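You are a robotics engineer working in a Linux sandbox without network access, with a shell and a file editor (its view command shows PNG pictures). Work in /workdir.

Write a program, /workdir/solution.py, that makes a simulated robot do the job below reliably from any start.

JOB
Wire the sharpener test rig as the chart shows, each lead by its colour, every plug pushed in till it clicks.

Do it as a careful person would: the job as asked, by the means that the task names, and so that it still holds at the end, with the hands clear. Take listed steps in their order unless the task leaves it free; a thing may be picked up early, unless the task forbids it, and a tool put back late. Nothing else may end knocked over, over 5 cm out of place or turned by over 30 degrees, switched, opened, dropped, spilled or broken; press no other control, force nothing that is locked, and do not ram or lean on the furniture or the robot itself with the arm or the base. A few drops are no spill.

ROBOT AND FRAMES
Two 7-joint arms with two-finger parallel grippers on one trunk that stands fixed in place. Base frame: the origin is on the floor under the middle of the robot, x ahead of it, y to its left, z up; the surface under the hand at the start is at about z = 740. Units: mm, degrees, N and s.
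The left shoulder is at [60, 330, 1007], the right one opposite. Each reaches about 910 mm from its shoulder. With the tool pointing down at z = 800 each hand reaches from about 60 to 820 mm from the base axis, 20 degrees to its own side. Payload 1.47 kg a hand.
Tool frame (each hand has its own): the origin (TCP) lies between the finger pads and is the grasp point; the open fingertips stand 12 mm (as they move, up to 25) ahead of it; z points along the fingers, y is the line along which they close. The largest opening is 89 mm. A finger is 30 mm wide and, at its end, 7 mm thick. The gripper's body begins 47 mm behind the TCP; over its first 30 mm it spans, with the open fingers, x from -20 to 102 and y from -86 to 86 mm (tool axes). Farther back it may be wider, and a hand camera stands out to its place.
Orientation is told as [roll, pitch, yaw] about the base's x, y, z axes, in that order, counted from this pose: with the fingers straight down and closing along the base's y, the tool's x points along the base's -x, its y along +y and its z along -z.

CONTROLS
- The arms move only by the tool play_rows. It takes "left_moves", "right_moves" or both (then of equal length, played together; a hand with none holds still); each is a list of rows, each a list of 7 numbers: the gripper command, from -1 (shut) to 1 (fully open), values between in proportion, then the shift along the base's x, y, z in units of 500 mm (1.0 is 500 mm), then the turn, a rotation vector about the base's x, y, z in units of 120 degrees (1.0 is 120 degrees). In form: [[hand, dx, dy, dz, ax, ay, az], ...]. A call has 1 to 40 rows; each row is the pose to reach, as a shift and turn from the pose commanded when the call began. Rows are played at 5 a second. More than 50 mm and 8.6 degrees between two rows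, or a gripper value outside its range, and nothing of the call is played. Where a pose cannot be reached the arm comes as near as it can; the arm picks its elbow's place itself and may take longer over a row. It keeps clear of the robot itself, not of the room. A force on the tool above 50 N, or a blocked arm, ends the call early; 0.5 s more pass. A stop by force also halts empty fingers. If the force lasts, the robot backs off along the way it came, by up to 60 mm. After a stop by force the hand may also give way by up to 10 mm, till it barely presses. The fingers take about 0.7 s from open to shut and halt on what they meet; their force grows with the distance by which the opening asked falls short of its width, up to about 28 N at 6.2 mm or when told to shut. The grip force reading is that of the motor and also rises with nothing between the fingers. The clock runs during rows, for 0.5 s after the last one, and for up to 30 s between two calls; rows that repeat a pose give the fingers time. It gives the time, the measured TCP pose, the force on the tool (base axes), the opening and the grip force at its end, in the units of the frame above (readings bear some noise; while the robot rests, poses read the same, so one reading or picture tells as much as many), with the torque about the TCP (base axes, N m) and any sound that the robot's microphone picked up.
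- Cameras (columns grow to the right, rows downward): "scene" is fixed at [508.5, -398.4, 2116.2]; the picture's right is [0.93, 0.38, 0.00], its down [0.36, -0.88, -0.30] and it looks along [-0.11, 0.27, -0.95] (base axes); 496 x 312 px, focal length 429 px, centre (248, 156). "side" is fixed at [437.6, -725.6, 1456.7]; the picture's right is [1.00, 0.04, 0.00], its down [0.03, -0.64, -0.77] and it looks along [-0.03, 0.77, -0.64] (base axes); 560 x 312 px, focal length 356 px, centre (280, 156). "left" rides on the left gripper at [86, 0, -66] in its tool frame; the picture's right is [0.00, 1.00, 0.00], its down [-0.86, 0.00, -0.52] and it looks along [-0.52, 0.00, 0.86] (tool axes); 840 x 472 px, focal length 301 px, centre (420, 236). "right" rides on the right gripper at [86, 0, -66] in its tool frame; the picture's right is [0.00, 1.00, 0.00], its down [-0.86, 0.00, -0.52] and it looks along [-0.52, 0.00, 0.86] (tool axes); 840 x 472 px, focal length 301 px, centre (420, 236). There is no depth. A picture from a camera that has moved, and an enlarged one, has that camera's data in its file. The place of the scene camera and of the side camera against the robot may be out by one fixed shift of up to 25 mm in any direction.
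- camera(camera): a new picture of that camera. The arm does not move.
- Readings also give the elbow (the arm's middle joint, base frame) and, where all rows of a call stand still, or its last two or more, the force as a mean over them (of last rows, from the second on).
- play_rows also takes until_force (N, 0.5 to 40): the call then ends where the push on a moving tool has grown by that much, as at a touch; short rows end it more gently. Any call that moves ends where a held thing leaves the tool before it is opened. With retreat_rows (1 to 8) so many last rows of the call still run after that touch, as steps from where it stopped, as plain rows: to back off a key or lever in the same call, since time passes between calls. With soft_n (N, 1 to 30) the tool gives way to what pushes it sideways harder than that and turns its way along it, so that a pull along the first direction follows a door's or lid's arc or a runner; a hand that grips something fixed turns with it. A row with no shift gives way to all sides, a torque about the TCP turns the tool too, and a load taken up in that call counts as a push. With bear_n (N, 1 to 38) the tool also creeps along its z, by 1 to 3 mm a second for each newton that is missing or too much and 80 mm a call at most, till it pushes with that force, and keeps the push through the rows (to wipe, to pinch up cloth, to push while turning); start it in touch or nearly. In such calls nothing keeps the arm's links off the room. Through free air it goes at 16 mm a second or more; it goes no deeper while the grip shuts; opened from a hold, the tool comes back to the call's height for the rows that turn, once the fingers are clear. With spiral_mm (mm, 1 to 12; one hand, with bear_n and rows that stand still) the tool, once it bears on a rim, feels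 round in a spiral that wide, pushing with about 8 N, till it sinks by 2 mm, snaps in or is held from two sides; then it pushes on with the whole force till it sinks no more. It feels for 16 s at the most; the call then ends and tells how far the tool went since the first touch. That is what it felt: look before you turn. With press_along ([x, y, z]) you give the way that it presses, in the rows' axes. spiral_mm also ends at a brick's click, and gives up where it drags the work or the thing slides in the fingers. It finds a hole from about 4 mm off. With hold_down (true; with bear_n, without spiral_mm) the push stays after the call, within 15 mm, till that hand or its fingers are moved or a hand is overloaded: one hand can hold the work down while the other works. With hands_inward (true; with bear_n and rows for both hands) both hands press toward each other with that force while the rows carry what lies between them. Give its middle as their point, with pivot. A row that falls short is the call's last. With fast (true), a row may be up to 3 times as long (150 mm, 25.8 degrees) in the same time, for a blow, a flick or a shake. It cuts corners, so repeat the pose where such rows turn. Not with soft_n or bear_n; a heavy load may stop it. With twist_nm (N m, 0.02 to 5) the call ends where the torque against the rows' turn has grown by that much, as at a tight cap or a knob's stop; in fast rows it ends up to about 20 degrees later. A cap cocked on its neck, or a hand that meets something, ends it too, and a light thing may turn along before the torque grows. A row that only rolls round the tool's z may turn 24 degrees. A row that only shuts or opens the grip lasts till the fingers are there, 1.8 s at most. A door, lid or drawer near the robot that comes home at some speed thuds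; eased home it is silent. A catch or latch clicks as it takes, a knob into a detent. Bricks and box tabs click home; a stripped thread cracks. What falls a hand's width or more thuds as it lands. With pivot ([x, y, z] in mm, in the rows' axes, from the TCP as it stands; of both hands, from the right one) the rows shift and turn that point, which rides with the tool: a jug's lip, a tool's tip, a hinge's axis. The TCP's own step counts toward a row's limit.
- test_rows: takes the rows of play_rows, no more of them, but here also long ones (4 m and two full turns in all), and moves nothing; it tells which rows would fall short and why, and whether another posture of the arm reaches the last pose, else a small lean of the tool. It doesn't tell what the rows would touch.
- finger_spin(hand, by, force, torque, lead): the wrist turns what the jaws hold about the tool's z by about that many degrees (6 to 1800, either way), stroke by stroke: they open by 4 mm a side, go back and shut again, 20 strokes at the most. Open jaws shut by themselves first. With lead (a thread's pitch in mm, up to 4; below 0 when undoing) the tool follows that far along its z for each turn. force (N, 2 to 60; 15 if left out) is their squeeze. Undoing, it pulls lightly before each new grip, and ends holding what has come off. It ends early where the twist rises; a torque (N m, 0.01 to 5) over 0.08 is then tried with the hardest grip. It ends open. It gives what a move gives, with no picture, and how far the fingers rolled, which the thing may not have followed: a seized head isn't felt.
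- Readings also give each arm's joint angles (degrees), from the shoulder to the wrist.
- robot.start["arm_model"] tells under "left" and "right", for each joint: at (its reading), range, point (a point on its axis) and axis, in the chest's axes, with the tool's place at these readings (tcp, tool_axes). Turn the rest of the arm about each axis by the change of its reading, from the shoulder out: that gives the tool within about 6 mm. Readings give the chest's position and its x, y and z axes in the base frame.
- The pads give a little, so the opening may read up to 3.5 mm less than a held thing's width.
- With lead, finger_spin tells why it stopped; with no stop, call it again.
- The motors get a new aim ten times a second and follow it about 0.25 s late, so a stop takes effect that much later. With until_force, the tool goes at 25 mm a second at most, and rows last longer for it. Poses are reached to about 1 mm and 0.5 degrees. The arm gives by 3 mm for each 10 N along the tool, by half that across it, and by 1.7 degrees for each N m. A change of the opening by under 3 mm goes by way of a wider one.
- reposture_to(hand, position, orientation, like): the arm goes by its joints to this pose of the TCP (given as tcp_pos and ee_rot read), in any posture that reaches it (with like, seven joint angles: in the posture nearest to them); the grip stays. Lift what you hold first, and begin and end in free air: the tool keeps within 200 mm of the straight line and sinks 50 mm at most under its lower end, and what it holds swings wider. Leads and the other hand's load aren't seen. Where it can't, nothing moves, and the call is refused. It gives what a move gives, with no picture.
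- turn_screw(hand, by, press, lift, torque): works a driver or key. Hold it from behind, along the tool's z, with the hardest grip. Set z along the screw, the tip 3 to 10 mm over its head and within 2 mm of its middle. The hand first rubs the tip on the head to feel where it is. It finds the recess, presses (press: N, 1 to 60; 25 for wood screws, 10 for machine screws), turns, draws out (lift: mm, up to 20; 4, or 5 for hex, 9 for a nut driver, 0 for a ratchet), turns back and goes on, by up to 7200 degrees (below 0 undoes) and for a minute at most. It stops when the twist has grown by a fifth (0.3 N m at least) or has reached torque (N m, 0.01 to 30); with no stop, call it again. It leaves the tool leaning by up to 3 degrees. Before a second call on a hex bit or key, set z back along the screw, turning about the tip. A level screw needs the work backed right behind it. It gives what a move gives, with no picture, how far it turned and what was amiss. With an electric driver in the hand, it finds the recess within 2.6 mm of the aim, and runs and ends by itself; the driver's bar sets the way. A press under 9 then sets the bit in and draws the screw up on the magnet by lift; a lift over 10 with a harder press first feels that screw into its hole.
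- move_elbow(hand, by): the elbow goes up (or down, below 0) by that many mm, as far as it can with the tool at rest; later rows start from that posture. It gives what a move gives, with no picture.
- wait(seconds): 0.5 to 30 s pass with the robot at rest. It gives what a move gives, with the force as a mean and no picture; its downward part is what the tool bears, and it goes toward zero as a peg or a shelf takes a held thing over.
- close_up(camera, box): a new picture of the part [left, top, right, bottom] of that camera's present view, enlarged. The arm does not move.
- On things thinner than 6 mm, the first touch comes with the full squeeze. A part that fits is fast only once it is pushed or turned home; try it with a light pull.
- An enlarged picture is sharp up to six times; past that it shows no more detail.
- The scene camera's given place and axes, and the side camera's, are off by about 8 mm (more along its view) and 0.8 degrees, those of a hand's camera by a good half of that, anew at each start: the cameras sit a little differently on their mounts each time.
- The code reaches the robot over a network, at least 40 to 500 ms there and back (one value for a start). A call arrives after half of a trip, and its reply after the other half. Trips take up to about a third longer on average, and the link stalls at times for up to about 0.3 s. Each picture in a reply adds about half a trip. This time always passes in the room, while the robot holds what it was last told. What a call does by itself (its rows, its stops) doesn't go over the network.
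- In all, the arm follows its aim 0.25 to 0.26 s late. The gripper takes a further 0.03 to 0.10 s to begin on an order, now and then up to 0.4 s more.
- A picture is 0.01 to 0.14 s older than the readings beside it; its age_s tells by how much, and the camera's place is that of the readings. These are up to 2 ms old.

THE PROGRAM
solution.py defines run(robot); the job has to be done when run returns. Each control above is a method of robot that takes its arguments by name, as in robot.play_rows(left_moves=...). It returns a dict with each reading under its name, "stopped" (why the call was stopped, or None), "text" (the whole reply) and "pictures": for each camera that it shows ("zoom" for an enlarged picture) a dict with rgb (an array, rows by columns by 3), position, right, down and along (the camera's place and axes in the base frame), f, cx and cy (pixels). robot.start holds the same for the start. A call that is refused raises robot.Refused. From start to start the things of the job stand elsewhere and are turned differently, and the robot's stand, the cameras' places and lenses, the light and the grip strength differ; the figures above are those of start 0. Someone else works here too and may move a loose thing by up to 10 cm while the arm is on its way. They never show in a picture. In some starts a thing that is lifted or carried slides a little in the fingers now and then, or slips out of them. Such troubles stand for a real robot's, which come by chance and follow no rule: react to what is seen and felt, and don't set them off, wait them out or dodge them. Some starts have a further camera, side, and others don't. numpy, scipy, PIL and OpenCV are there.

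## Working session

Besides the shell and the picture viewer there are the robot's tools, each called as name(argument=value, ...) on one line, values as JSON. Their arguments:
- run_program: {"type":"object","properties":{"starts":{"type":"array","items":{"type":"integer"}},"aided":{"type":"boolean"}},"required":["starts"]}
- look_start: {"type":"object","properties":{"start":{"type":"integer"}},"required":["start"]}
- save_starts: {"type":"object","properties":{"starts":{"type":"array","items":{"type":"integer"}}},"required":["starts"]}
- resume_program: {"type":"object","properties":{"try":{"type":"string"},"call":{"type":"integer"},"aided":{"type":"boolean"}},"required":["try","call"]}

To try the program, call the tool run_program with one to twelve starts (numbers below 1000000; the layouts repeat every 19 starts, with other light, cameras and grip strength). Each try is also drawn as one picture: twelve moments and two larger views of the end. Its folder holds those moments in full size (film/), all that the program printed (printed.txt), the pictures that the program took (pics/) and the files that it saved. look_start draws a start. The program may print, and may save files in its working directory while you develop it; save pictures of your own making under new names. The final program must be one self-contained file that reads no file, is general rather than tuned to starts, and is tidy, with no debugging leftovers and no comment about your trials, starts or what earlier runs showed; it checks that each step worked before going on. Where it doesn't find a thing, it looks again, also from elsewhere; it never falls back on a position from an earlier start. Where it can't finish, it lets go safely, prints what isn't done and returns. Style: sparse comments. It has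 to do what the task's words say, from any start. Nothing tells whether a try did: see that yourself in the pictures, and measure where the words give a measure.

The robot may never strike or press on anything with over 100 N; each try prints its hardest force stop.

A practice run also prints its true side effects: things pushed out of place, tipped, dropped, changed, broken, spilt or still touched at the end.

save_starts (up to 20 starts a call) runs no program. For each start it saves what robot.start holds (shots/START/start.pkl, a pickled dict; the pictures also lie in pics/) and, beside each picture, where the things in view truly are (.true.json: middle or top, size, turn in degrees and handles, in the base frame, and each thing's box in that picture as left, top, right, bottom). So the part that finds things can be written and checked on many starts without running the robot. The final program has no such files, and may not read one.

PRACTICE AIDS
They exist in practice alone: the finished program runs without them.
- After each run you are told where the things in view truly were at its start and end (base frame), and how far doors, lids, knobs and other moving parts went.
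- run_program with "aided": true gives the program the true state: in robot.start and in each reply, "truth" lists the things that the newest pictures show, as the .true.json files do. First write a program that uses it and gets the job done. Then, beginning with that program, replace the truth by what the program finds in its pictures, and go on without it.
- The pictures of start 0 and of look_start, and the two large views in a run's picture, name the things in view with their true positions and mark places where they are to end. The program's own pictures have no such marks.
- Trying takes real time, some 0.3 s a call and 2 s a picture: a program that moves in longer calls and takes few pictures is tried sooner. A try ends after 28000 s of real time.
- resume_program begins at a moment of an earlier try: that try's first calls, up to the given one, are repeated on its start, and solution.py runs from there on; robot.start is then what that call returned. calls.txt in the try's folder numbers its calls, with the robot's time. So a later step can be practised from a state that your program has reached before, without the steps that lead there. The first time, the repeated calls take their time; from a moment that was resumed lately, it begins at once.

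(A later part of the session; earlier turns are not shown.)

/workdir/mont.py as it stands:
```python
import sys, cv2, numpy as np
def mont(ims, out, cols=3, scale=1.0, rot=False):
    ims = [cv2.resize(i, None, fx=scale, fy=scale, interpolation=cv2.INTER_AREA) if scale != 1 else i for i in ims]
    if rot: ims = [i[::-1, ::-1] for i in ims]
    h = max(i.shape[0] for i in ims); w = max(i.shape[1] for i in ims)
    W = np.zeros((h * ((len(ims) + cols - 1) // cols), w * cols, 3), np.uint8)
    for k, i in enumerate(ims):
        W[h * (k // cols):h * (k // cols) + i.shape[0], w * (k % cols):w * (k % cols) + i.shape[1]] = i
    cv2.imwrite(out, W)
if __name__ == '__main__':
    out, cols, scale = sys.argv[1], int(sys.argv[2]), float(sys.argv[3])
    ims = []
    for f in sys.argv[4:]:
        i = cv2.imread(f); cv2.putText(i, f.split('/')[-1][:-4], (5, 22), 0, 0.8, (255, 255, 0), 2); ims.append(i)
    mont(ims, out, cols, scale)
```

```bash
cd /workdir && sed -n 1,420p src/c_job.py
```

```text
def body_grip(plug):
    """The grip for plugging in: the fingers end behind the plug's shoulder and lean the wrist off the panels."""
    return fingertips_at(plug.station(-4.5) - 2.4 * UP, TILT, plug.yaw)


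def trail(behind):
    """How far a lead that is held so far behind its plug is drawn along the bench as it is laid down."""
    return min(0.9 * behind, 90)


def strikes(grip, plugs):
    """Whether the gripper would meet one of these raised plugs on its way down."""
    for plug in plugs:
        points = plug.station(np.arange(TAIL, SHOULDER + 1, 10.0))[:, None] - np.outer([-7, 0, 15, 30, 45], UP)
        x, y, z = ((points.reshape(-1, 3) - grip[:3]) @ tool_axes(*grip[3:])).T
        fingers = (abs(x) < 23) & (abs(y) < 26 + 0.4 * (FINGER_REACH - z))
        camera = (z < -44) & (x > 0) & (x < 112) & (abs(y) < 33)
        if (fingers | camera).any():
            return True
    return False


@dataclass
class Move:
    """A way to take a plug to its socket or, with an `end`, to lay it where it is easier to take.

    The lead is held so far `behind` the middle of the plug, and first drawn clear by the shift `escape`.
    A move without an escape pushes home a plug that sticks in its socket.
    """
    cost: float
    socket: int
    plug: Plug
    grip: np.ndarray
    escape: np.ndarray = None
    end: np.ndarray = None
    behind: float = 0
    arm: Arm = None


class Job:
    def __init__(self, robot):
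        self.robot = robot
        self.arms = [Arm(robot, 'left'), Arm(robot, 'right')]
        self.arm = self.arms[1]
        self.rig = self.chart = None
        self.views, self.traces, self.tried = [], {}, []
        self.in_socket, self.clicked, self.silent = {}, set(), Counter()

    @property
    def home(self):
        return self.clicked & {socket for socket, plug in self.in_socket.items() if self.rig.out(plug) < HOME}

    def sockets_of(self, colour):
        return [socket for socket in range(SOCKETS) if self.chart[socket] == colour]

    def seated(self, colour):
        return [plug for socket, plug in self.in_socket.items() if self.chart[socket] == colour]

    def run(self):
        self.survey()
        self.read_chart()
        for _ in range(40):
            moves = self.look_for_moves()
            if len(self.home) == SOCKETS:
                return
            move = next((move for move in moves if self.approach(move)), None)
            if move is None:
                raise Trouble('no plug that is still loose can be seen and reached')
            if not self.perform(move) or move.end is not None:
                self.tried.append(move)
        raise Trouble('too many attempts failed')

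    # Getting to know the rig

    def survey(self):
        for x, y, z, tilt in ((360, 200, 1020, 28), (420, 240, 1060, 24), (330, 170, 1090, 18)):
            waiting = self.arms
            for _ in range(2):
                waiting = [arm for arm in waiting if not arm.travel(np.array([x, -y * arm.side, z, tilt, 0.0]))]
            shots = [(arm.hand, arm.picture()) for arm in self.arms]
            sockets = find_sockets([View(picture) for _, picture in shots])
            if sockets is None:
                continue
            self.rig = Rig(sockets)
            for stand in ((110, 140, 20, 30), (130, 130, 36, 10), (120, 160, 24, -12), (140, 320, 32, 0)):
                self.face_rig(*stand)
                shots += [(arm.hand, arm.picture()) for arm in self.arms]
            _, mounts, _ = calibrate(shots, sockets, {arm.hand: arm.mount for arm in self.arms})
            sockets = find_sockets([View(picture, mounts[hand]) for hand, picture in shots[:2] + shots[-2:]])
            if sockets is None:
                continue
            self.rig, mounts, sure = calibrate(shots, sockets, mounts)
            if sure:
                for arm, (_, picture) in zip(self.arms, shots):
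                    view = View(picture, mounts[arm.hand])
                    view.balance(self.bench_points)
                    arm.mount, arm.white = mounts[arm.hand], view.white
                return
        raise Trouble('the sockets were not found')

    @property
    def bench_points(self):
        return self.rig.at(grid(np.arange(30, 290, 10), np.arange(-320, 400, 10), [0])[:, :, 0])

    def face_rig(self, gap, height, tilt, splay, aside=0):
        middle = np.clip(self.rig.origin[1] - 15, -35, 65) + aside - self.rig.origin[1]
        move_together(self.robot, {arm: np.r_[self.rig.at([gap, middle - 165 * arm.side, height]), tilt,
                                              self.rig.yaw - splay * arm.side] for arm in self.arms})

    def read_chart(self):
        for stand in ((140, 360, 30, 5, 50), (170, 380, 36, 5, -50), (120, 400, 20, 10, 0), None):
            for arm in self.arms:
                self.chart = read_chart(arm.close_up(self.rig.at([-270, 0, 130]), 200), self.rig)
                if self.chart is not None:
                    return
            if stand is not None:
                self.face_rig(*stand)
        raise Trouble('the chart could not be read')

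    # Looking

    def take_turn(self, arm):
        for other in self.arms:
            if other is not arm:
                other.park()
        self.arm = arm

    def look(self, arm, back):
        self.take_turn(arm)
        for y in sorted((30 * arm.side, -230 * arm.side), key=lambda y: abs(y - arm.position[1])):
            arm.travel(np.r_[self.rig.at([124 + back, y - self.rig.origin[1], 320]), -8, self.rig.yaw])
            self.views.append(arm.view(self.bench_points))
        for socket, colour in enumerate(self.chart):
            views = showing(self.views, self.rig.seated(socket))
            if views:
                self.in_socket[socket] = plug_in_socket(views, self.rig, colour, socket)
        self.in_socket = {socket: plug for socket, plug in self.in_socket.items() if plug is not None}

    def look_for_moves(self):
        """The moves that are open, best first; looks from more places while something is unclear."""
        self.views, moves = [], []
        order = sorted(self.arms, key=lambda arm: arm is not self.arm)
        for count, (arm, back) in enumerate([(order[0], 0), (order[1], 0), (order[1], 80), (order[0], 80)], 1):
            self.look(arm, back)
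            if len(self.home) == SOCKETS:
                if all(showing(self.views, plug) for plug in self.in_socket.values()):
                    break
            elif count > 1 or self.home == self.clicked:
                moves = sorted(self.moves(lay=count > 1), key=lambda move: move.cost)
                if moves and moves[0].cost < (500, 1500, 1500, np.inf)[count - 1]:
                    break
        self.clicked = self.home
        return moves

    # Choosing

    def clearance(self, pose):
        """The room between the gripper and the instruments."""
        gap, _, height = self.rig.local(pose[:3] + GRIPPER @ tool_axes(*pose[3:]).T).T
        return gap[height < BOX_HEIGHT + 10].min(initial=np.inf)

    def cramped(self, grip, seated):
        return self.clearance(grip) < 5 or strikes(grip, seated)

    def crowded(self, places, colours, plug=None):
        """Where leads of these colours lie at or hang over these places on the bench."""
        return occupied(self.views, self.rig, places, {name: 50 if self.seated(name) else 13 for name in colours}, plug)

    def patch(self, point, yaw, along, across):
        axes = np.array([heading(yaw), heading(yaw + 90)])
        return np.r_[point[:2], self.rig.bench] + grid(along, across) @ axes

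    def hindrances(self, grips, colour, plug):
        """What each grip costs for the cables under or, worse, between the fingers."""
        along, across = np.arange(-16, 17, 2), np.arange(-18, 19, 2)
        places = np.array([self.patch(fingertips(grip), grip[4], along, across) for grip in grips])
        taken = self.crowded(places, COLOURS.keys() - {colour}, plug)
        taken |= occupied(self.views, self.rig, places, {colour: 13}, plug) & (abs(across) > 11)
        costs = 2000 * taken.mean((1, 2)) + 900 * (taken[..., abs(across) < 11].sum((1, 2)) > 3)
        return np.where([self.cramped(grip, self.in_socket.values()) for grip in grips], np.inf, costs)

    def mending_moves(self, socket):
        """A plug that stands out is pushed on; one that sags or went home without a click is plugged in afresh."""
        plug = self.in_socket[socket]
        grip, out = body_grip(plug), self.rig.out(plug)
        short = HOME < out < SAGGING and self.silent[socket] < 2
        if out < SAGGING:
            yield from self.by_either_arm(Move(800 * (not short), socket, plug, shifted(grip, -4 * UP)))
        yield from self.by_either_arm(Move(800 * short, socket, plug, grip, (out - 45) * self.rig.inward))

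    def moves(self, lay):
        for socket in self.in_socket.keys() - self.home:
            yield from self.mending_moves(socket)
        loose = {colour: find_plugs(self.views, self.rig, colour, self.seated(colour))
                 for colour in COLOURS if len(self.seated(colour)) < 2}
        self.traces = {colour: [Trace(self.views, self.rig, colour, plug) for plug in plugs]
                       for colour, plugs in loose.items()}
        harm = {(a, b): sum(self.harm(a, loose[a], b, plug) for plug in loose[b]) for a, b in permutations(loose, 2)}
        orders = {order: sum(harm[pair] for pair in combinations(order, 2)) for order in permutations(loose)}
        for colour, plugs in loose.items():
            haste = min(cost for order, cost in orders.items() if order[0] == colour) - min(orders.values())
            if not self.seated(colour) and any(map(self.seated, loose)):
                haste += 1000
            yield from self.lead_moves(haste, colour, plugs, lay)

    def lead_moves(self, haste, colour, plugs, lay):
        """The moves for one lead; `haste` is what it costs the other leads that this one goes next."""
        empty = [socket for socket in self.sockets_of(colour) if socket not in self.in_socket]
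        traces = self.traces[colour]
        burdens = [[self.burden(colour, trace, 0, plug.centre, self.rig.seated(socket).centre) for socket in empty]
                   for plug, trace in zip(plugs, traces)]
        for i, (plug, trace) in enumerate(zip(plugs, traces)):
            grip, escape, easiest = body_grip(plug), self.escape(colour, trace, 0, plug.centre, plug.yaw), np.inf
            hindrance = self.hindrances([grip], colour, plug)[0]
            for j, socket in enumerate(empty if escape is not None else ()):
                crossed = len(plugs) == 2 and i != j
                if len(plugs) == 2:
                    later = 150 + burdens[1 - i][1 - j] + self.upset(socket, empty[1 - j], plugs[1 - i], crossed)
                else:
                    later = 500 * (len(empty) - 1)
                cost = hindrance + burdens[i][j] + 300 * crossed
                for move in self.by_either_arm(Move(cost, socket, plug, grip, escape)):
                    easiest = min(easiest, move.cost)
                    yield replace(move, cost=move.cost + haste + later)
            if lay:
                socket = empty[min(i, len(empty) - 1)]
                laid = sum(move.socket == socket and move.end is not None for move in self.tried)
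                cost = 700 + haste / 2 + 4 * max(400 - easiest, 0) + 120 * laid
                yield from self.laying_moves(cost, socket, plug, trace)

    def inside(self, colour, point):
        """How deep a point lies within the loop that the lead of this colour makes when it is wired."""
        left, right = self.rig.across[self.sockets_of(colour)]
        depth = np.sqrt(max(2 * (CABLE_LENGTH / np.pi) ** 2 - (left - right) ** 2 / 4, 400))
        angles = np.linspace(0, np.pi, 30)
        loop = np.column_stack([SHOULDER - TAIL + depth * np.sin(angles),
                                (left + right + (left - right) * np.cos(angles)) / 2])
        return cv2.pointPolygonTest(np.float32([[0, left], *loop, [0, right]]), tuple(self.rig.local(point)[:2]), True)

    def zone(self, colour, point):
        """Whether a point lies left of a wired lead's loop (1), within it (0) or right of it (-1)."""
        aside = self.rig.local(point)[1] - self.rig.across[self.sockets_of(colour)].mean()
        return np.sign(aside) * (self.inside(colour, point) < -10)

    def burden(self, colour, trace, held, start, goal):
        """What it costs to carry a lead that runs under others beyond where it is held: they are dragged or hooked."""
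        cost = 0
        for behind, _, other in trace.covers:
            if behind < held:
                continue
            nearness = np.clip((290 - behind + held) / 130, 0.1, 1)
            if len(self.seated(other)) < 2:
                bend = trace.place(min(behind - 30, held + 170))
                cost += nearness * (300 + 4 * max((start - goal) @ self.rig.left, 0))
                cost += 900 * any(cover.parts(bend, goal) for cover in self.traces[other])
            elif self.zone(other, start) == self.zone(other, goal):
                cost += 400 * (behind - held < 55)
            elif not self.zone(other, start) or all(self.zone(other, end.centre) for end in self.seated(colour)):
                cost += 1500 * nearness
        return cost

    def escape(self, colour, trace, held, hold, yaw):
        """The shift that draws a plug from under the leads that cross it ahead of the hold; None if there is none."""
        crossings = [point for behind, point, _ in trace.covers if behind < held]
        if not crossings:
            return 6 * UP - 4 * heading(yaw)
        away = np.degrees(np.arctan2(*(hold - crossings[-1])[1::-1]))
        for slope, swerve in product(np.radians((12, 40, 65)), (0, -35, 35)):
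            goal = crossings[-1] + (held + 62) * (np.cos(slope) * heading(away + swerve) + np.sin(slope) * UP)
            gap, across, _ = self.rig.local(goal)
            if 60 < gap < 320 and across > self.rig.across[-1] - 30 and self.tether(colour, held, goal) < 0.9:
                return goal - hold
        return None

    def tether(self, colour, held, places):
        """How much of the cable between its plugged end and the hold is needed to reach these places."""
        spans = [np.linalg.norm(places - anchor.station(TAIL), axis=-1) for anchor in self.seated(colour)]
        return sum(spans) / (CABLE_LENGTH - TAIL - held)

    def harm(self, colour, ends, other, plug):
        """What it costs a loose plug of another lead if the lead of this colour, with these ends, is wired first."""
        left, right = self.sockets_of(colour)
        inside = self.inside(colour, plug.centre)
        would_hook = inside > -20 and not any(left < socket < right for socket in self.sockets_of(other))
        swept = len(ends) == 2 and cv2.pointPolygonTest(cv2.convexHull(np.float32(
            [end.station(along)[:2] for end in ends for along in (0, -140)])), tuple(plug.centre[:2]), True) > -10
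        return (200 * np.clip((45 - abs(inside)) / 25, 0, 1) + 500 * would_hook + 200 * swept
                + 500 * strikes(body_grip(plug), [self.rig.seated(left), self.rig.seated(right)]))

    def upset(self, socket, mate, partner, crossed):
        """What it costs to plug in here first: the lead's other plug is turned and dragged this way."""
        anchor = self.rig.seated(socket)
        span = np.linalg.norm(anchor.station(TAIL) - partner.station(TAIL))
        pull = (anchor.station(TAIL - 100) - partner.centre) * [1, 1, 0]
        yaw = self.rig.yaw - np.sign(pull @ self.rig.left) * min((span - 110) / 3, 80) if span > 160 else partner.yaw
        after = Plug(partner.centre + pull * max(span - 280, 0) / np.linalg.norm(pull), yaw)
        grip = body_grip(after)
        strain = min(arm.strain([grip, carried(grip, after, self.rig.seated(mate))]) for arm in self.arms)
        apart = np.sign(mate - socket) * (self.rig.across[socket] - self.rig.local(partner.centre)[1])
        covered = 3 * max(80 - (abs(apart) if crossed else apart), 0)
        return min(strain + covered + 400 * self.cramped(grip, [anchor, *self.in_socket.values()]), 400)

    def last_pose(self, move, out=0):
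        return carried(move.grip, move.plug, self.rig.seated(move.socket, out)) if move.end is None else move.end

    def by_either_arm(self, move):
        poses = [move.grip, move.grip if move.escape is None else shifted(move.grip, move.escape), self.last_pose(move)]
        cost = move.cost + 500 * sum(np.linalg.norm(move.grip[:3] - other.grip[:3]) < 16 for other in self.tried)
        for arm in self.arms:
            total = cost + arm.strain(poses) + 30 * (arm is not self.arm)
            if total < np.inf:
                yield replace(move, cost=total, arm=arm)

    def laying_moves(self, cost, socket, plug, trace):
        colour, room = self.chart[socket], self.room(socket, plug.centre)
        holds = [(-33, plug.station(33), plug.yaw), (0, plug.centre, plug.yaw)]
        moves = []
        for behind, point, yaw in holds + [mark for mark in trace.marks if 30 < mark[0] < 210]:
            escape = self.escape(colour, trace, behind, point, yaw)
            if escape is None:
                continue
            spot, worse = self.best_spot(room, colour, behind)
            unwieldy = np.interp(behind, (-33, 0, 75, 205), (260, 0, 110, 560))
            extra = unwieldy + worse / 5 + self.burden(colour, trace, behind, point, spot)
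            for skew, flip in product((0, -18, 18) if behind > 0 else (0,), (0, 180)):
                grip = fingertips_at(np.r_[point[:2], self.rig.bench + 1], 0, yaw + flip + skew)
                end = fingertips_at(spot + UP, 0, grip[4] + wrap(self.rig.yaw - yaw))
                if self.clearance(end) > 5:
                    moves.append(Move(cost + extra + 2 * abs(skew), socket, plug, grip, escape, end, behind))
        hindrances = self.hindrances([move.grip for move in moves], colour, plug) if moves else ()
        for move, hindrance in zip(moves, hindrances):
            yield from self.by_either_arm(replace(move, cost=move.cost + hindrance))

    @cached_property
    def floor(self):
        """The bench in front of the instruments, as places 3 mm apart."""
        across = np.arange(self.rig.across[-1] - 40, self.rig.across[0] + 150, 3)
        return self.rig.at(grid(np.arange(40, 310, 3), across, [0])[:, :, 0])

    def room(self, socket, start):
        """What it costs to lay a plug at each place: it should lie clear and near to its socket."""
        places = self.floor
        taken = self.crowded(places, COLOURS.keys() - {self.chart[socket]}).astype(np.float32)
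        cost = 4000 * cv2.blur(taken, (17, 23)) + 1500 * cv2.blur(taken, (27, 37))
        cost += 0.5 * np.linalg.norm(places - self.rig.sockets[socket], axis=-1)
        cost += 0.2 * np.linalg.norm(places - start, axis=-1)
        for place in [start] + [move.plug.centre for move in self.tried if move.socket == socket]:
            cost += 5 * np.maximum(50 - np.linalg.norm(places - place, axis=-1), 0)
        gap, across, _ = np.moveaxis(self.rig.local(places), -1, 0)
        for anchor in self.seated(self.chart[socket]):
            cost += 5 * np.maximum(70 - abs(across - self.rig.local(anchor.centre)[1]), 0)
        return np.where((gap < 120) | (gap > 240) | (across < self.rig.across[-1]), np.inf, cost)

    def best_spot(self, room, colour, behind):
        """Where to put down a lead that is held so far behind its plug, and what the arms' and cable's reach add."""
        spots = self.floor - trail(behind) * self.rig.inward
        cost = room + 12000 * np.maximum(self.tether(colour, behind, spots) - 0.75, 0)
        cost += 20 * np.maximum(self.rig.local(spots)[..., 0] - 300, 0)
        for arm in self.arms:
            cost += 20 * np.maximum(300 - np.linalg.norm(spots[..., :2] - arm.shoulder[:2], axis=-1), 0)
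        return spots[np.unravel_index(cost.argmin(), cost.shape)], cost.min() - room.min()

    # Acting

    def route(self, start, end):
        """From one low pose to above another, over the other leads and clear of the instruments."""
        def high(pose, least):
            gap, across, height = self.rig.local(pose[:3])
            return np.r_[self.rig.at([max(gap, least), across, max(height, CARRY_HEIGHT)]), pose[3:]]

        poses = [start, high(start, 85), *between([high(start, 85), high(end, 95), high(end, 0)], 400, 32)]
        return [shifted(pose, min(self.clearance(pose) - 12, 0) * self.rig.inward) for pose in poses]

    def way(self, move):
        """The poses from the grip to just before the socket or just above the spot; a held cable trails its plug."""
        if move.escape is None:
            return []
        over = end = self.last_pose(move, 43)
        if move.end is not None:
            over, end = shifted(end, trail(move.behind) * self.rig.inward), shifted(end, 15 * UP)
        return self.route(shifted(move.grip, move.escape), over) + [end]

    def approach(self, move):
        """Brings the hand high over the plug, in a posture from which the whole move can be played."""
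        arm, last = move.arm, self.last_pose(move, -7)
        path = [shifted(move.grip, 80 * UP), move.grip, *self.way(move), last]
        self.take_turn(arm)
        return any(arm.reposture(arm.above(move.grip), like) and arm.reaches(path)
                   for like in arm.postures([move.grip, last]))

    def perform(self, move):
        arm = move.arm
        if not (self.aim(move) and self.take_hold(move)):
            worked = False
        elif move.escape is None:
            worked = self.push_home(arm, move.socket, self.last_pose(move))
        elif not self.carry(move):
            worked = False
        elif move.end is not None:
            arm.move([shifted(move.end, 1.5 * UP)], 25, until_force=4)
            worked = True
        else:
            worked = self.plug_in(move)
        if not arm.let_go():
            raise Trouble('a cable has caught on the hand')
        return worked

    def aim(self, move):
        """Checks from close by that the lead still lies there, and corrects the grip."""
        arm, colour = move.arm, self.chart[move.socket]
        arm.opening = OPENING
        if not arm.move([shifted(move.grip, 80 * UP)]):
            return False
        view = arm.view(self.bench_points)
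        if move.behind > 0:
            across = np.arange(-9, 9.1, 0.5)
            places = self.patch(fingertips(move.grip), move.grip[4], np.arange(-12, 13, 2), across) + 3 * UP
            profile = np.minimum(view.sample(view.tints[colour], places), 0.8).mean(0)
```

```bash
cd /workdir && sed -n 420,560p src/c_job.py; echo ------; cat devrec.py; echo -----; cat build.sh ed.py; echo ----; cat t34.py; echo ----; cat t37.py; echo ----; cat summ.py; echo ---; cat mkcases.py; echo ---; cat mont3.py; ls runs cases | head -120
```

```text
            profile = np.minimum(view.sample(view.tints[colour], places), 0.8).mean(0)
            if profile.sum() < 3:
                return False
            move.grip = shifted(move.grip, profile @ across / profile.sum() * heading(move.grip[4] + 90))
            return True
        score, plug = match_plug(view, view.layers[colour], move.plug, 8)
        if score > 0.7:
            plug = fit_plug([view], colour, plug, np.array([3, 3, 0.2, 5, 0.2]))[0]
            move.grip, move.plug = carried(move.grip, move.plug, plug), plug
        return score > 0.7

    def take_hold(self, move):
        arm = move.arm
        lowest = (move.grip[:3] + GRIPPER @ tool_axes(*move.grip[3:]).T)[:, 2].min() - self.rig.bench
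        if lowest < 2.5:
            move.grip = shifted(move.grip, (1 - lowest) * UP)
        if not arm.move([shifted(move.grip, 20 * UP)], 120):
            return False
        arm.move([move.grip], 20, until_force=5)
        if arm.position[2] > move.grip[2] + 4:
            return False
        arm.set_opening(0)
        return 12 < arm.width < 15.5 if move.behind == 0 else 0.8 < arm.width < 10

    def carry(self, move):
        """Follows the way; if a cable gets taut, it takes the lead back to where it lay."""
        arm, way = move.arm, self.way(move)
        if move.socket in self.in_socket and not self.pull_out(arm, 24):
            return False
        if arm.move(way, 130, until_force=TAUT):
            return True
        if arm.width > 0.5:
            arm.retrace([shifted(move.grip, 1.5 * UP), *way])
        return False

    def plug_in(self, move):
        """A plug that did not click stays only if the socket holds it against a light pull."""
        arm = move.arm
        seat = self.enter(arm, move.socket)
        if seat is not None and self.push_home(arm, move.socket, seat):
            return True
        if (seat is None or self.pull_out(arm, 4)) and arm.width > 0.5:
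            self.put_down(move)
        return False

    def put_down(self, move):
        arm, here = move.arm, move.arm.pose
        spot, _ = self.best_spot(self.room(move.socket, fingertips(here)), self.chart[move.socket], 0)
        end = fingertips_at(spot + 6 * UP, TILT, here[4])
        arm.move([*self.route(here, end), shifted(end, 30 * UP)], 130, until_force=TAUT)
        arm.move([np.r_[arm.position[:2], end[2], arm.pose[3:]]], 25, until_force=4)

    def held_plug(self, arm, colour):
        """The plug as it sits in the fingers, or None."""
        _, _, _, tilt, yaw = arm.pose
        offset = arm.axes @ tool_axes(TILT, 0).T @ -body_grip(Plug(np.zeros(3), 0))[:3]
        usual = Plug(arm.position + offset, yaw, tilt - TILT)
        return plug_in_fingers(arm.close_up(usual.station(3), 140), colour, usual)

    def enter(self, arm, socket):
        """Feels the pin into the socket; gives the pose at which the plug will be home, or None."""
        inward = self.rig.inward
        for search in (False, True, True):
            plug = self.held_plug(arm, self.chart[socket])
            if plug is None:
                return None
            level = arm.pose[3] - plug.pitch
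            tilt = np.clip(level, TILT - 1 + 2 * search, TILT + 10)
            tip = tool_axes(tilt, self.rig.yaw) @ arm.axes.T @ (plug.station(PIN_TIP) - arm.position)
            if abs(level - tilt) > 10 or tip @ inward < 48:
                return None
            mouth = np.r_[self.rig.sockets[socket] - tip, tilt, self.rig.yaw]
            arm.move([shifted(mouth, -6 * inward), shifted(mouth, 12 * inward)], 12, until_force=6)
            if search and (arm.position - mouth[:3]) @ inward < 6:
                arm.play([[arm.grip, 0, 0, 0, 0, 0, 0]] * 5, bear_n=9, spiral_mm=6, press_along=inward.tolist())
            if arm.width < 12:
                return None
            if (arm.position - mouth[:3]) @ inward > 6:
                return shifted(mouth, (PIN_TIP - SHOULDER) * inward)
            arm.move([shifted(mouth, -13 * inward)], 40)
        return None

    def push_home(self, arm, socket, seat):
        """Pushes through the click to the stop. A firm stop alone counts only after two pushes without a click."""
        inward = self.rig.inward
        arm.clicked = False
        arm.shift(max((seat[:3] - arm.position) @ inward - 6, 0) * inward, 20, until_force=13)
        for _ in range(16):
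            load = -arm.force @ inward
            if load > (15 if arm.clicked else 24) or arm.width < 12 or (arm.position - seat[:3]) @ inward > 4:
                break
            arm.slide(inward)
        arm.shift(-max(load, 0) / 2.5 * inward, 25)
        if not arm.clicked and (load < 18 or self.silent[socket] < 2):
            self.silent[socket] += 1
            return False
        self.clicked.add(socket)
        self.in_socket[socket] = self.rig.seated(socket)
        return True

    def pull_out(self, arm, most):
        """Draws the pin out of the socket's grip; False if that needs more than this force."""
        start, inward = arm.position, self.rig.inward
        for _ in range(16):
            if arm.force @ inward > most:
                return False
            if (start - arm.position) @ inward > 18:
                break
            arm.slide(-inward)
        return True


def run(robot):
    job = Job(robot)
    try:
        job.run()
    except (Trouble, robot.Refused, ValueError, cv2.error) as trouble:
        missing = ', '.join(str(socket + 1) for socket in range(SOCKETS) if socket not in job.home)
        print(f'Not done: {trouble}. Sockets without a plug clicked home, counted from the left: {missing}')
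    for arm in job.arms:
        arm.let_go()
------


import pickle as _pickle, time as _time, traceback as _tb, builtins as _bi
np.set_printoptions(precision=1, suppress=True, linewidth=200)
_run = run
_NOW = [0.0, 0]
_OUT = []
_STAT = Counter()
def print(*a):
    line = ' '.join(map(str, a)); _OUT.append(line)
    open('trace.txt', 'a').write(line + '\n')
    if line.startswith(('Not done', 'Traceback', 'real')): _bi.print(line)
def _fmt(x):
    if isinstance(x, Move): return f'Move({x.cost:.0f} {x.arm.hand} s{x.socket} {_fmt(x.plug)} ' + ('REPUSH ' if x.escape is None else '' if x.end is None else f'LAY b{x.behind} grip {x.grip} end {x.end}') + (f' ESC{x.escape}' if x.escape is not None and np.linalg.norm(x.escape) > 9 else '') + ')'
    if isinstance(x, Plug): return f'<{x.centre} y{x.yaw:.0f} p{x.pitch:.1f}>'
    if isinstance(x, Arm): return x.hand
    if isinstance(x, (list, tuple)): return '[' + ', '.join(map(_fmt, x)) + ']'
    if isinstance(x, (View, Rig)): return '.'
    if isinstance(x, float): return f'{x:.2f}'
    return str(x)
def _trace(name):
    f = getattr(Job, name)
    def g(self, *a, **k):
        r = f(self, *a, **k)
        arm = self.arm
        if name == 'look_for_moves':
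            print(f'--- {_NOW[0]:.0f}s #{_NOW[1]} home {sorted(self.home)} out', {s: round(float(self.rig.local(p.centre)[0] - 15), 1) for s, p in sorted(self.in_socket.items())}, len(self.views), 'views')
            for m in r[:4]: print('      ', _fmt(m))
        else:
            if name == 'survey':
                print(self.rig.sockets.T, [a.mount for a in self.arms])
                _pickle.dump((self.rig.sockets, {a.hand: a.mount for a in self.arms}), open('cal.pkl', 'wb'))
            elif name in ('put_down', 'pull_out'): _STAT[name] += 1
            elif name != 'read_chart' and (r is False or r is None or r is np.False_): _STAT[name + '!'] += 1
            elif name in ('approach', 'shove'): _STAT[name] += 1
            print(f'{_NOW[0]:.0f}s #{_NOW[1]} {name}', _fmt(a) if name in ('approach',) else '', '->', _fmt(r), '| at', arm.pose, 'w', arm.width, 'F', arm.force)
        return r
    setattr(Job, name, g)
for _n in ('survey', 'read_chart', 'look_for_moves', 'approach', 'aim', 'take_hold', 'carry', 'held_plug', 'enter', 'push_home', 'put_down', 'pull_out', 'plug_in'): _trace(_n)
_find = find_plugs
def find_plugs(views, rig, colour, seated):
    r = _find(views, rig, colour, seated); print('     found', colour, _fmt(r), [round(float(likeness(views, colour, p)), 2) for p in r], [[(b, o[0]) for b, _, o in Trace(views, rig, colour, p).covers] for p in r]); return r
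class _Rec:
    def __init__(s, robot):
        s._r = robot; s.start = robot.start; s.Refused = robot.Refused; s.log = []; s.t0 = _time.time()
    def __getattr__(s, name):
        def call(**kw):
            _NOW[1] += 1
            try:
                r = getattr(s._r, name)(**kw)
            except s.Refused as e:
                s.log.append((name, kw, ('refused', str(e)), _time.time() - s.t0)); print('REFUSED', name, kw if name != 'play_rows' else '', str(e)[:200]); raise
            s.log.append((name, kw, r, _time.time() - s.t0))
            _NOW[0] = r.get('time_s', _NOW[0])
            odd = {k: str(v)[:110] for k, v in r.items() if v and (k in ('stopped', 'heard') or 'short' in k or 'reach' in k)}
            if odd: print(f'        #{_NOW[1]}', name, odd)
            if r.get('heard'): _STAT[str(r['heard'])] += 1
            return r
        return call
def run(robot):
    rec = _Rec(robot)
    try:
        _run(rec)
    except Exception:
        print(_tb.format_exc())
    finally:
        print('real', round(_time.time() - rec.t0), 'robot', round(_NOW[0]), dict(_STAT))
        _pickle.dump((robot.start, rec.log), open('log.pkl', 'wb'))
-----
#!/bin/sh
cd /workdir
if [ "$1" = final ]; then cat src/a_vision.py src/b_motion.py src/c_job.py > solution.py; else cat src/a_vision.py src/b_motion.py src/c_job.py devrec.py > solution.py; fi
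python3 -m py_compile solution.py
def sub(path, old, new):
    s=open(path).read(); assert s.count(old)==1,(path,old,s.count(old)); open(path,'w').write(s.replace(old,new))
def span(path, a, b, new):
    s=open(path).read(); i=s.index(a); j=s.index(b,i); open(path,'w').write(s[:i]+new+s[j:])
A='src/a_vision.py'; B='src/b_motion.py'; C='src/c_job.py'
----
# offline planner on recorded looks
exec(open('t29.py').read().split("if __name__")[0])
import builtins; print=builtins.print
start=pickle.load(open('shots/0/start.pkl','rb'))
for a in sys.argv[1:]:
    run,*ns=a.split(':')
    for k,(r,n,rig,views,ins) in enumerate(cases(run,4)):
        if ns and str(k) not in ns: continue
        job=Job(types.SimpleNamespace(start=start)); job.rig,job.chart,job.views,job.in_socket=rig,CH,views,ins
        job.clicked=set(ins); t=time.time()
        ms=sorted(job.moves(True),key=lambda m:m.cost)
        print(r,k,n,sorted(ins),f'{time.time()-t:.1f}s')
        seen=set()
        for m in ms:
            key=(m.socket,m.end is None,tuple(m.plug.centre.round()))
            if key not in seen and len(seen)<4: seen.add(key); print('    ',_fmt(m)[:190])
----
exec(open('t29.py').read().split("if __name__")[0])
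import builtins; print=builtins.print
for a in sys.argv[1:]:
    run,*ns=a.split(':')
    for k,(r,n,rig,views,ins) in enumerate(cases(run,4)):
        if str(k) not in ns: continue
        line=f'{r} L{int(r.split("start")[1])%19} {k} {len(views)}v'
        for c in COLOURS:
            seated=[p for s,p in ins.items() if CH[s]==c]
            if len(seated)==2: continue
            for p in find_plugs(views,rig,c,seated):
                vs=sorted(showing(views,p),key=lambda v:np.linalg.norm((v.eye-p.centre)[:2]))
                res=[' '.join(f'{b}{o[0]}' for b,_,o in Trace([v],rig,c,p).covers) for v in vs]
                if any(res): line+=f'\n    {c[0]}({p.centre[0]:.0f},{p.centre[1]:.0f}): '+' | '.join(res)
        print(line)
        if str(k)==ns[-1]: break
----
import sys,re,os
for d in sys.argv[1:]:
    f=d+'/trace.txt' if os.path.exists(d+'/trace.txt') else d+'/printed.txt'
    print('==',d); line=''
    for l in open(f):
        l=l.rstrip()
        m=re.match(r'(\d+)s #(\d+) (\w+) (.*?)-> (.*?) \| at',l)
        if m:
            t,n,name,arg,res=m.groups()
            if name=='approach':
                if line: print(line)
                a=re.match(r'\[Move\((\d+) (\w+) s(\d) <\[(.*?)\] y(-?\d+) p(\S+?)> (LAY b-?\d+|REPUSH)?',arg)
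                line=f"{t}s #{n} {a[2][0]} s{a[3]} c{a[1]} ({','.join(str(round(float(x))) for x in a[4].split())}) y{a[5]} {a[7] or ''}"+('' if res=='True' else ' NOAPPROACH')
            elif res in('False','None') : line+=f' {name}#{n}!'
            elif name in('push_home','shove'): line+=' OK' if name=='push_home' else ' shove'
            elif name=='held_plug':
                p=float(re.search(r' p(\S+)>',res)[1])
                if abs(p)>4: line+=f' pitch{p:.0f}'
        elif 'heard' in l and "'snap'" not in l: line+=' '+l.split()[0]+re.search(r"'heard': '(.*?)'",l)[1]
        elif 'stopped' in l and 'as much as was asked' not in l and 'it sank' not in l: line+=' ['+l.split()[0]+' '+l.split('):')[-1][:40]+']'
        elif l.startswith(('Not done','Traceback','REFUSED')): line+=' '+l[:100]
    print(line)
---
# collects look cycles and in-hand close-ups of runs into cases/<run>.pkl
exec(open('ld.py').read())
import re,os
os.makedirs('cases',exist_ok=True)
CH=('red','yellow','red','green','yellow','blue','green','blue')
for r in sys.argv[1:]:
    start,log=load(r); rig,m=calib(r); looks=[]; held=[]; sock=None
    f=f'runs/{r}/trace.txt' if os.path.exists(f'runs/{r}/trace.txt') else f'runs/{r}/printed.txt'
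    for l in open(f):
        a=re.match(r'--- \d+s #(\d+) home .*? out (\{.*\}) (\d+) views',l)
        if a:
            n=int(a[1]); c=[x for x in cams(log,28,n) if x[1]=='camera'][-int(a[3]):][:4]
            looks.append((n,eval(a[2]),[(pic(log,i),h) for i,_,h in c]))
        a=re.search(r'approach \[Move\(\d+ (\w+) s(\d)',l)
        if a: sock=int(a[2]); hand=a[1]
        a=re.match(r'\d+s #(\d+) held_plug',l)
        if a:
            n=int(a[1]); w=[x for x in cams(log,28,n) if x[1]=='camera'][-1][0]
            rd=next(x[2] for x in log[n-2::-1] if isinstance(x[2],dict) and f'{hand}_tcp_pos' in x[2])
            held.append((n,CH[sock],hand,pic(log,n),view(log,w,rig,m).white,{k:v for k,v in rd.items() if k!='pictures'}))
    if r=='013_start25': looks=looks[::4]
    pickle.dump((rig.sockets,m,looks,held),open(f'cases/{r}.pkl','wb')); print(r,len(looks),len(held))
---
# top views of looks: run:k ...
exec(open('t29.py').read().split("if __name__")[0])
from mont import mont
ims=[]
for a in sys.argv[1:]:
    run,*ns=a.split(':')
    for k,(r,n,rig,views,ins) in enumerate(cases(run,2)):
        if ns and str(k) not in ns: continue
        P=rig.at(grid(np.arange(0,330,1.0),np.arange(380,-380,-1.0),[8])[:,:,0])
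        o=np.zeros(P.shape[:2]+(3,),np.uint8); best=np.full(P.shape[:2],1e9)
        for v in views:
            d=np.linalg.norm((P-v.eye)[...,:2],axis=-1)+1e4*~v.shows(P)
            m=d<best; o[m]=v.sample(v.rgb,P)[m]; best=np.minimum(best,d)
        o=o[...,::-1].copy(); cv2.putText(o,f'{r} {k}',(5,320),0,0.6,(255,255,0),1); ims.append(o)
mont(ims,'v/a.png',2)
cases:
013_start19.pkl
013_start20.pkl
013_start21.pkl
013_start22.pkl
013_start23.pkl
013_start24.pkl
013_start25.pkl
013_start26.pkl
013_start27.pkl
013_start28.pkl
013_start29.pkl
013_start30.pkl
018_start32.pkl
018_start33.pkl
018_start34.pkl
018_start35.pkl
018_start36.pkl
018_start37.pkl
018_start38.pkl
018_start39.pkl
018_start41.pkl
018_start42.pkl
018_start44.pkl
018_start49.pkl
019_start40.pkl
019_start43.pkl
019_start45.pkl
019_start46.pkl
019_start47.pkl
019_start48.pkl
019_start50.pkl
019_start51.pkl
019_start52.pkl
019_start57.pkl
019_start61.pkl
019_start63.pkl
024_start101.pkl
024_start103.pkl
024_start104.pkl
024_start105.pkl
024_start108.pkl
024_start109.pkl
024_start111.pkl
024_start114.pkl
024_start118.pkl
024_start123.pkl
024_start95.pkl
024_start99.pkl

runs:
002_start16
003_start0
004_start0
005_start0
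006_start0
007_start0
008_start1
008_start16
008_start18
009_start0
010_start0
011_start0
011_start16
011_start2
012_start0
013_start19
013_start20
013_start21
013_start22
013_start23
013_start24
013_start25
013_start26
013_start27
013_start28
013_start29
013_start30
014_start22
015_start23
016_start31
017_start31
018_start32
018_start33
018_start34
018_start35
018_start36
018_start37
018_start38
018_start39
018_start41
018_start42
018_start44
018_start49
019_start40
019_start43
019_start45
019_start46
019_start47
019_start48
019_start50
019_start51
019_start52
019_start57
019_start61
019_start63
020_start52
021_start52
022_start52
023_start35
023_start47
023_start52
023_start61
024_start101
024_start103
024_start104
024_start105
024_start108
024_start109
024_start111
```

```bash
cd /workdir && cat t29.py | head -40; python3 mont3.py 024_start114:0:1:2:3 024_start95:0:1 019_start57:0:1; python3 summ.py runs/024_start114 runs/024_start95 runs/019_start57 runs/018_start38 runs/024_start99 runs/024_start118 runs/024_start104 runs/024_start123 runs/019_start47
```

```text
exec(open('ld.py').read())
import glob
CH=('red','yellow','red','green','yellow','blue','green','blue')
def cases(pat='*',nv=2):
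    for f in sorted(glob.glob(f'cases/{pat}.pkl')):
        s,m,looks,held=pickle.load(open(f,'rb')); rig=Rig(s)
        for n,out,pics in looks:
            views=[View(p,m[h]) for p,h in pics[:nv]]
            for v in views: v.balance(bench(rig))
            yield f[6:-4],n,rig,views,{k:rig.seated(k,o) for k,o in out.items()}
if __name__=='__main__' and len(sys.argv)>1:
    res={}; t=time.time()
    for r,n,rig,views,ins in cases(sys.argv[2]):
        for c in COLOURS:
            seated=[p for k,p in ins.items() if CH[k]==c]
            if len(seated)<2:
                ps=find_plugs(views,rig,c,seated)
                res[r,n,c]=(2-len(seated),[(p.centre,p.yaw,p.pitch,likeness(views,c,p)) for p in ps])
    pickle.dump(res,open(sys.argv[1],'wb')); print(time.time()-t, sum(a for a,b in res.values()), sum(len(b) for a,b in res.values()))
== runs/024_start114
 survey#26! read_chart#28!
50s #37 r s4 c193 (443,159,747) y35  OK
113s #70 l s1 c51 (377,209,747) y73  OK
187s #105 r s7 c290 (429,-140,748) y20  OK
247s #136 l s5 c49 (393,-64,748) y72  OK
316s #172 r s2 c516 (454,24,747) y11  OK
387s #211 l s0 c801 (472,-74,748) y-34 LAY b35
436s #229 l s0 c44 (400,250,747) y59  OK
511s #270 r s6 c999 (371,-391,744) y-105 LAY b-33 take_hold#276!
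559s #293 l s6 c1377 (371,-390,745) y-107 LAY b195
640s #325 l s3 c530 (260,-180,748) y-21  OK Not done: no plug that is still loose can be seen and reached. Sockets without a plug clicked home, 
== runs/024_start95
 survey#26! read_chart#28!
55s #37 r s4 c195 (443,159,747) y36  OK
119s #66 l s1 c52 (377,209,746) y73  OK
199s #101 r s7 c290 (429,-140,746) y20  OK
289s #143 l s5 c781 (386,-81,747) y64 LAY b55
331s #161 l s5 c192 (371,-144,746) y49  OK
414s #202 l s0 c540 (473,-84,746) y10  OK
480s #231 r s2 c46 (459,56,746) y-43  OK
579s #280 r s3 c590 (356,-349,749) y-108  pitch-12 enter#293! put_down#295! plug_in#295!
654s #305 r s3 c159 (406,-65,747) y0  OK
724s #341 l s6 c921 (374,-171,748) y-135 LAY b105
788s #362 r s6 c39 (382,-3,746) y-75  OK
== runs/019_start57
 survey#26! read_chart#28!
58s #37 r s4 c196 (443,159,748) y36  OK
124s #66 l s1 c58 (378,212,747) y74  OK
207s #102 r s7 c961 (390,-38,747) y23  OK
271s #130 r s5 c326 (435,-157,749) y14  pitch6 pitch6 OK
364s #171 l s0 c510 (474,-84,747) y11  OK
437s #201 r s2 c46 (460,56,747) y-43  OK
494s #231 r s3 c169 (429,-206,747) y-34  OK
576s #268 l s6 c772 (368,-211,746) y-76 LAY b45
628s #287 r s6 c39 (405,-116,746) y-32  OK
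== runs/018_start38
 survey#26! read_chart#28!
48s #37 r s4 c192 (443,159,747) y36  OK
107s #68 l s1 c51 (377,209,747) y73  OK
157s #95 r s7 c252 (429,-140,748) y20  OK
224s #129 l s5 c1111 (367,-88,747) y47 LAY b65
266s #147 l s5 c69 (410,-132,748) y21  OK
328s #181 r s2 c528 (454,23,747) y11  OK
389s #215 l s0 c1302 (471,-75,748) y-34 LAY b35
437s #233 l s0 c44 (407,234,748) y57  OK
496s #267 r s6 c902 (372,-299,747) y-100 LAY b135
556s #292 l s6 c393 (366,-210,748) y-12  OK
623s #329 r s3 c782 (425,-164,748) y-36 LAY b55
660s #347 r s3 c25 (402,-49,747) y28  OK
== runs/024_start99
 survey#26! read_chart#28!
63s #37 r s4 c350 (414,5,747) y22  OK
132s #67 l s1 c208 (381,104,748) y73  OK
218s #101 r s6 c1191 (385,-249,748) y8  OK
302s #137 l s3 c986 (387,-143,748) y50  OK
394s #173 r s7 c990 (472,-226,748) y-2 LAY b35
469s #198 l s0 c1095 (492,-56,747) y11 LAY b55
530s #216 l s0 c497 (458,175,747) y-10  OK
618s #251 r s2 c824 (438,-66,749) y-79  OK
700s #289 l s5 c795 (521,108,787) y58 LAY b65
756s #308 r s7 c341 (432,-215,748) y-75  OK REFUSED reposture_to {'hand': 'left', 'position': [380.45029385715526, -235.53216783030086, 1000.0], REFUSED reposture_to {'hand': 'left', 'position': [380.45029385715526, -235.53216783030086, 1000.0],
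825s #341 l s5 c120 (400,-264,749) y105  NOAPPROACH Not done: no plug that is still loose can be seen and reached. Sockets without a plug clicked home, 
== runs/024_start118
 survey#26! read_chart#28!
58s #37 r s4 c350 (414,5,746) y22  OK
124s #67 l s1 c213 (380,103,747) y73  OK
211s #105 r s6 c1197 (385,-250,746) y7  OK
298s #146 l s3 c995 (388,-143,746) y43  OK
393s #181 r s7 c989 (471,-226,746) y-2 LAY b35
465s #206 l s5 c786 (479,-124,747) y30  OK
546s #241 r s7 c745 (462,-306,747) y-22  OK
624s #278 l s0 c795 (492,-56,746) y11 LAY b65
682s #297 r s0 c329 (437,148,747) y-62  OK
740s #328 r s2 c371 (430,-16,748) y-69  OK
== runs/024_start104
 survey#26! read_chart#28!
49s #37 r s7 c279 (423,-200,748) y-10  OK
108s #66 l s5 c220 (435,-116,749) y53  OK
192s #108 l s3 c907 (413,-170,747) y19  OK
266s #144 r s6 c1168 (437,-244,747) y-50 LAY b75
340s #170 r s6 c757 (410,-157,748) y-20  OK
420s #211 l s2 c919 (424,-37,748) y-23 LAY b35
485s #236 r s4 c1166 (454,108,748) y0 LAY b155
566s #261 l s1 c814 (320,129,747) y40 LAY b35
628s #286 r s4 c999 (416,9,750) y20 LAY b95
700s #312 r s4 c1184 (410,43,750) y-3 LAY b105
776s #337 l s0 c1256 (424,59,749) y-17 LAY b155
837s #356 r s0 c335 (327,76,748) y-126  push_home#378! put_down#388! plug_in#388!
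937s #405 l s2 c979 (400,296,747) y20  OK
1020s #444 l s0 c954 (452,209,748) y94 LAY b0 #454thud
1079s #469 r s4 c1150 (392,55,747) y-8  OK
1147s #505 l s1 c959 (372,176,747) y74 LAY b0
1188s #523 l s1 c0 (402,46,747) y35  OK
1251s #557 r s0 c1048 (473,234,748) y73 LAY b55
1294s #576 l s0 c83 (365,278,748) y98  OK
== runs/024_start123
 survey#26! read_chart#28!
52s #37 r s7 c278 (424,-199,747) y-9  OK
112s #66 l s5 c138 (431,-114,749) y47  OK
200s #108 l s3 c907 (407,-160,748) y23  OK
278s #144 r s6 c1167 (437,-241,748) y-49 LAY b75
352s #170 r s6 c757 (413,-152,748) y-20  pitch6 OK
421s #205 l s2 c942 (424,-36,748) y-23 LAY b35
484s #230 r s4 c1167 (454,109,748) y0 LAY b165
566s #255 l s4 c1129 (402,70,748) y43 LAY b125
643s #280 r s0 c1141 (451,39,748) y2 LAY b145
728s #306 r s2 c876 (438,96,748) y-39  OK
803s #343 r s0 c1177 (350,-10,748) y-47 LAY b-33
874s #368 l s0 c1043 (398,160,749) y47  OK
950s #408 r s1 c173 (482,146,749) y-7  pitch-6 OK
1003s #438 l s4 c30 (251,41,748) y176  OK
== runs/019_start47
 survey#26! read_chart#28!
50s #37 r s7 c279 (424,-199,748) y-8  OK
109s #66 l s5 c176 (436,-114,749) y49  OK
188s #104 l s0 c693 (471,67,748) y-24  OK
274s #139 r s2 c641 (412,7,747) y-58  OK
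331s #169 l s3 c207 (411,-166,748) y21  OK
391s #198 r s6 c457 (439,-244,747) y-51  OK
459s #233 l s1 c755 (444,279,749) y-5 LAY b0
518s #259 l s1 c768 (395,279,748) y4 LAY b0
580s #285 l s1 c763 (367,288,748) y38 LAY b0
641s #311 l s1 c833 (372,276,748) y33 LAY b35
700s #336 r s4 c1052 (451,279,750) y51 LAY b145
752s #354 r s1 c336 (315,190,749) y55  OK
819s #390 l s4 c772 (455,91,748) y33 LAY b45
857s #408 l s4 c0 (404,-1,747) y-24  OK
```

View /workdir/v/a.png

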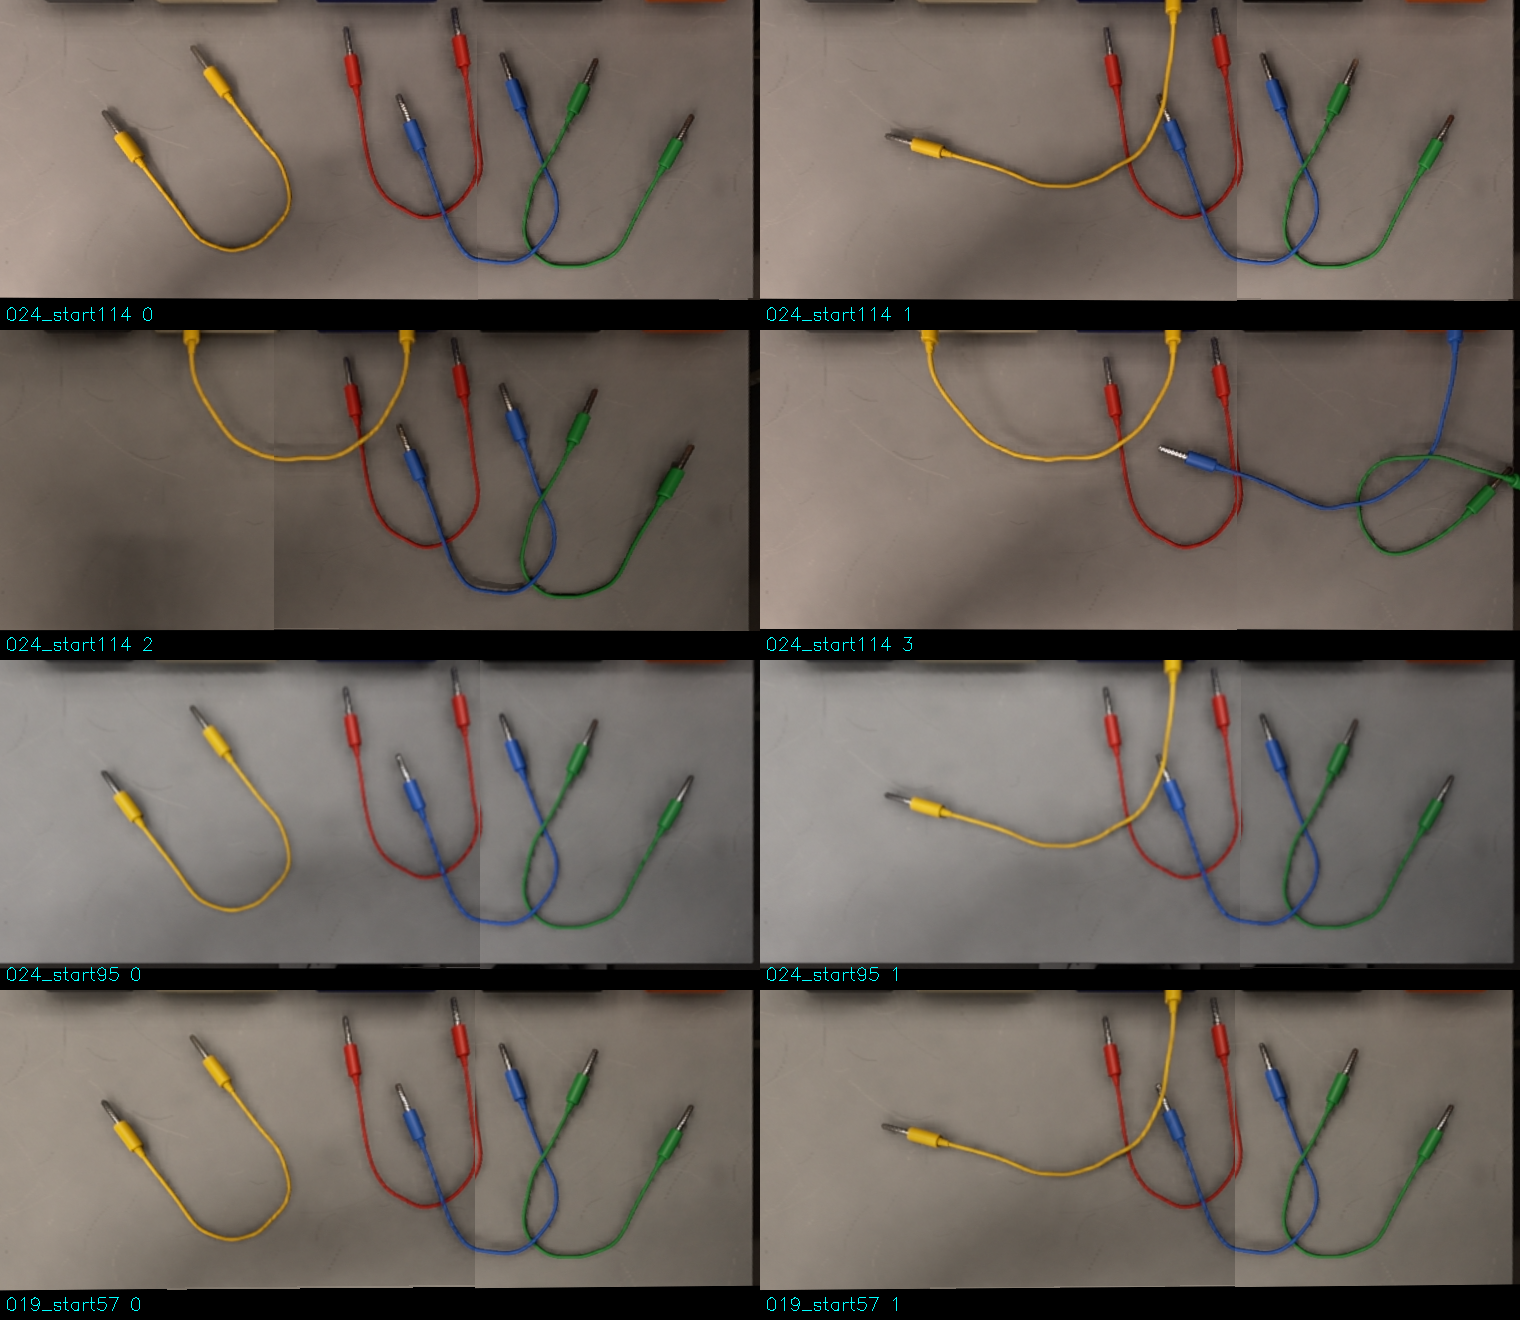

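```bash
cd /workdir && python3 mont3.py 024_start104:4:5 019_start47:2:3 024_start118:2:4 019_start61:4 018_start35:0 024_start114:8:9
```

```text
(no output)
```

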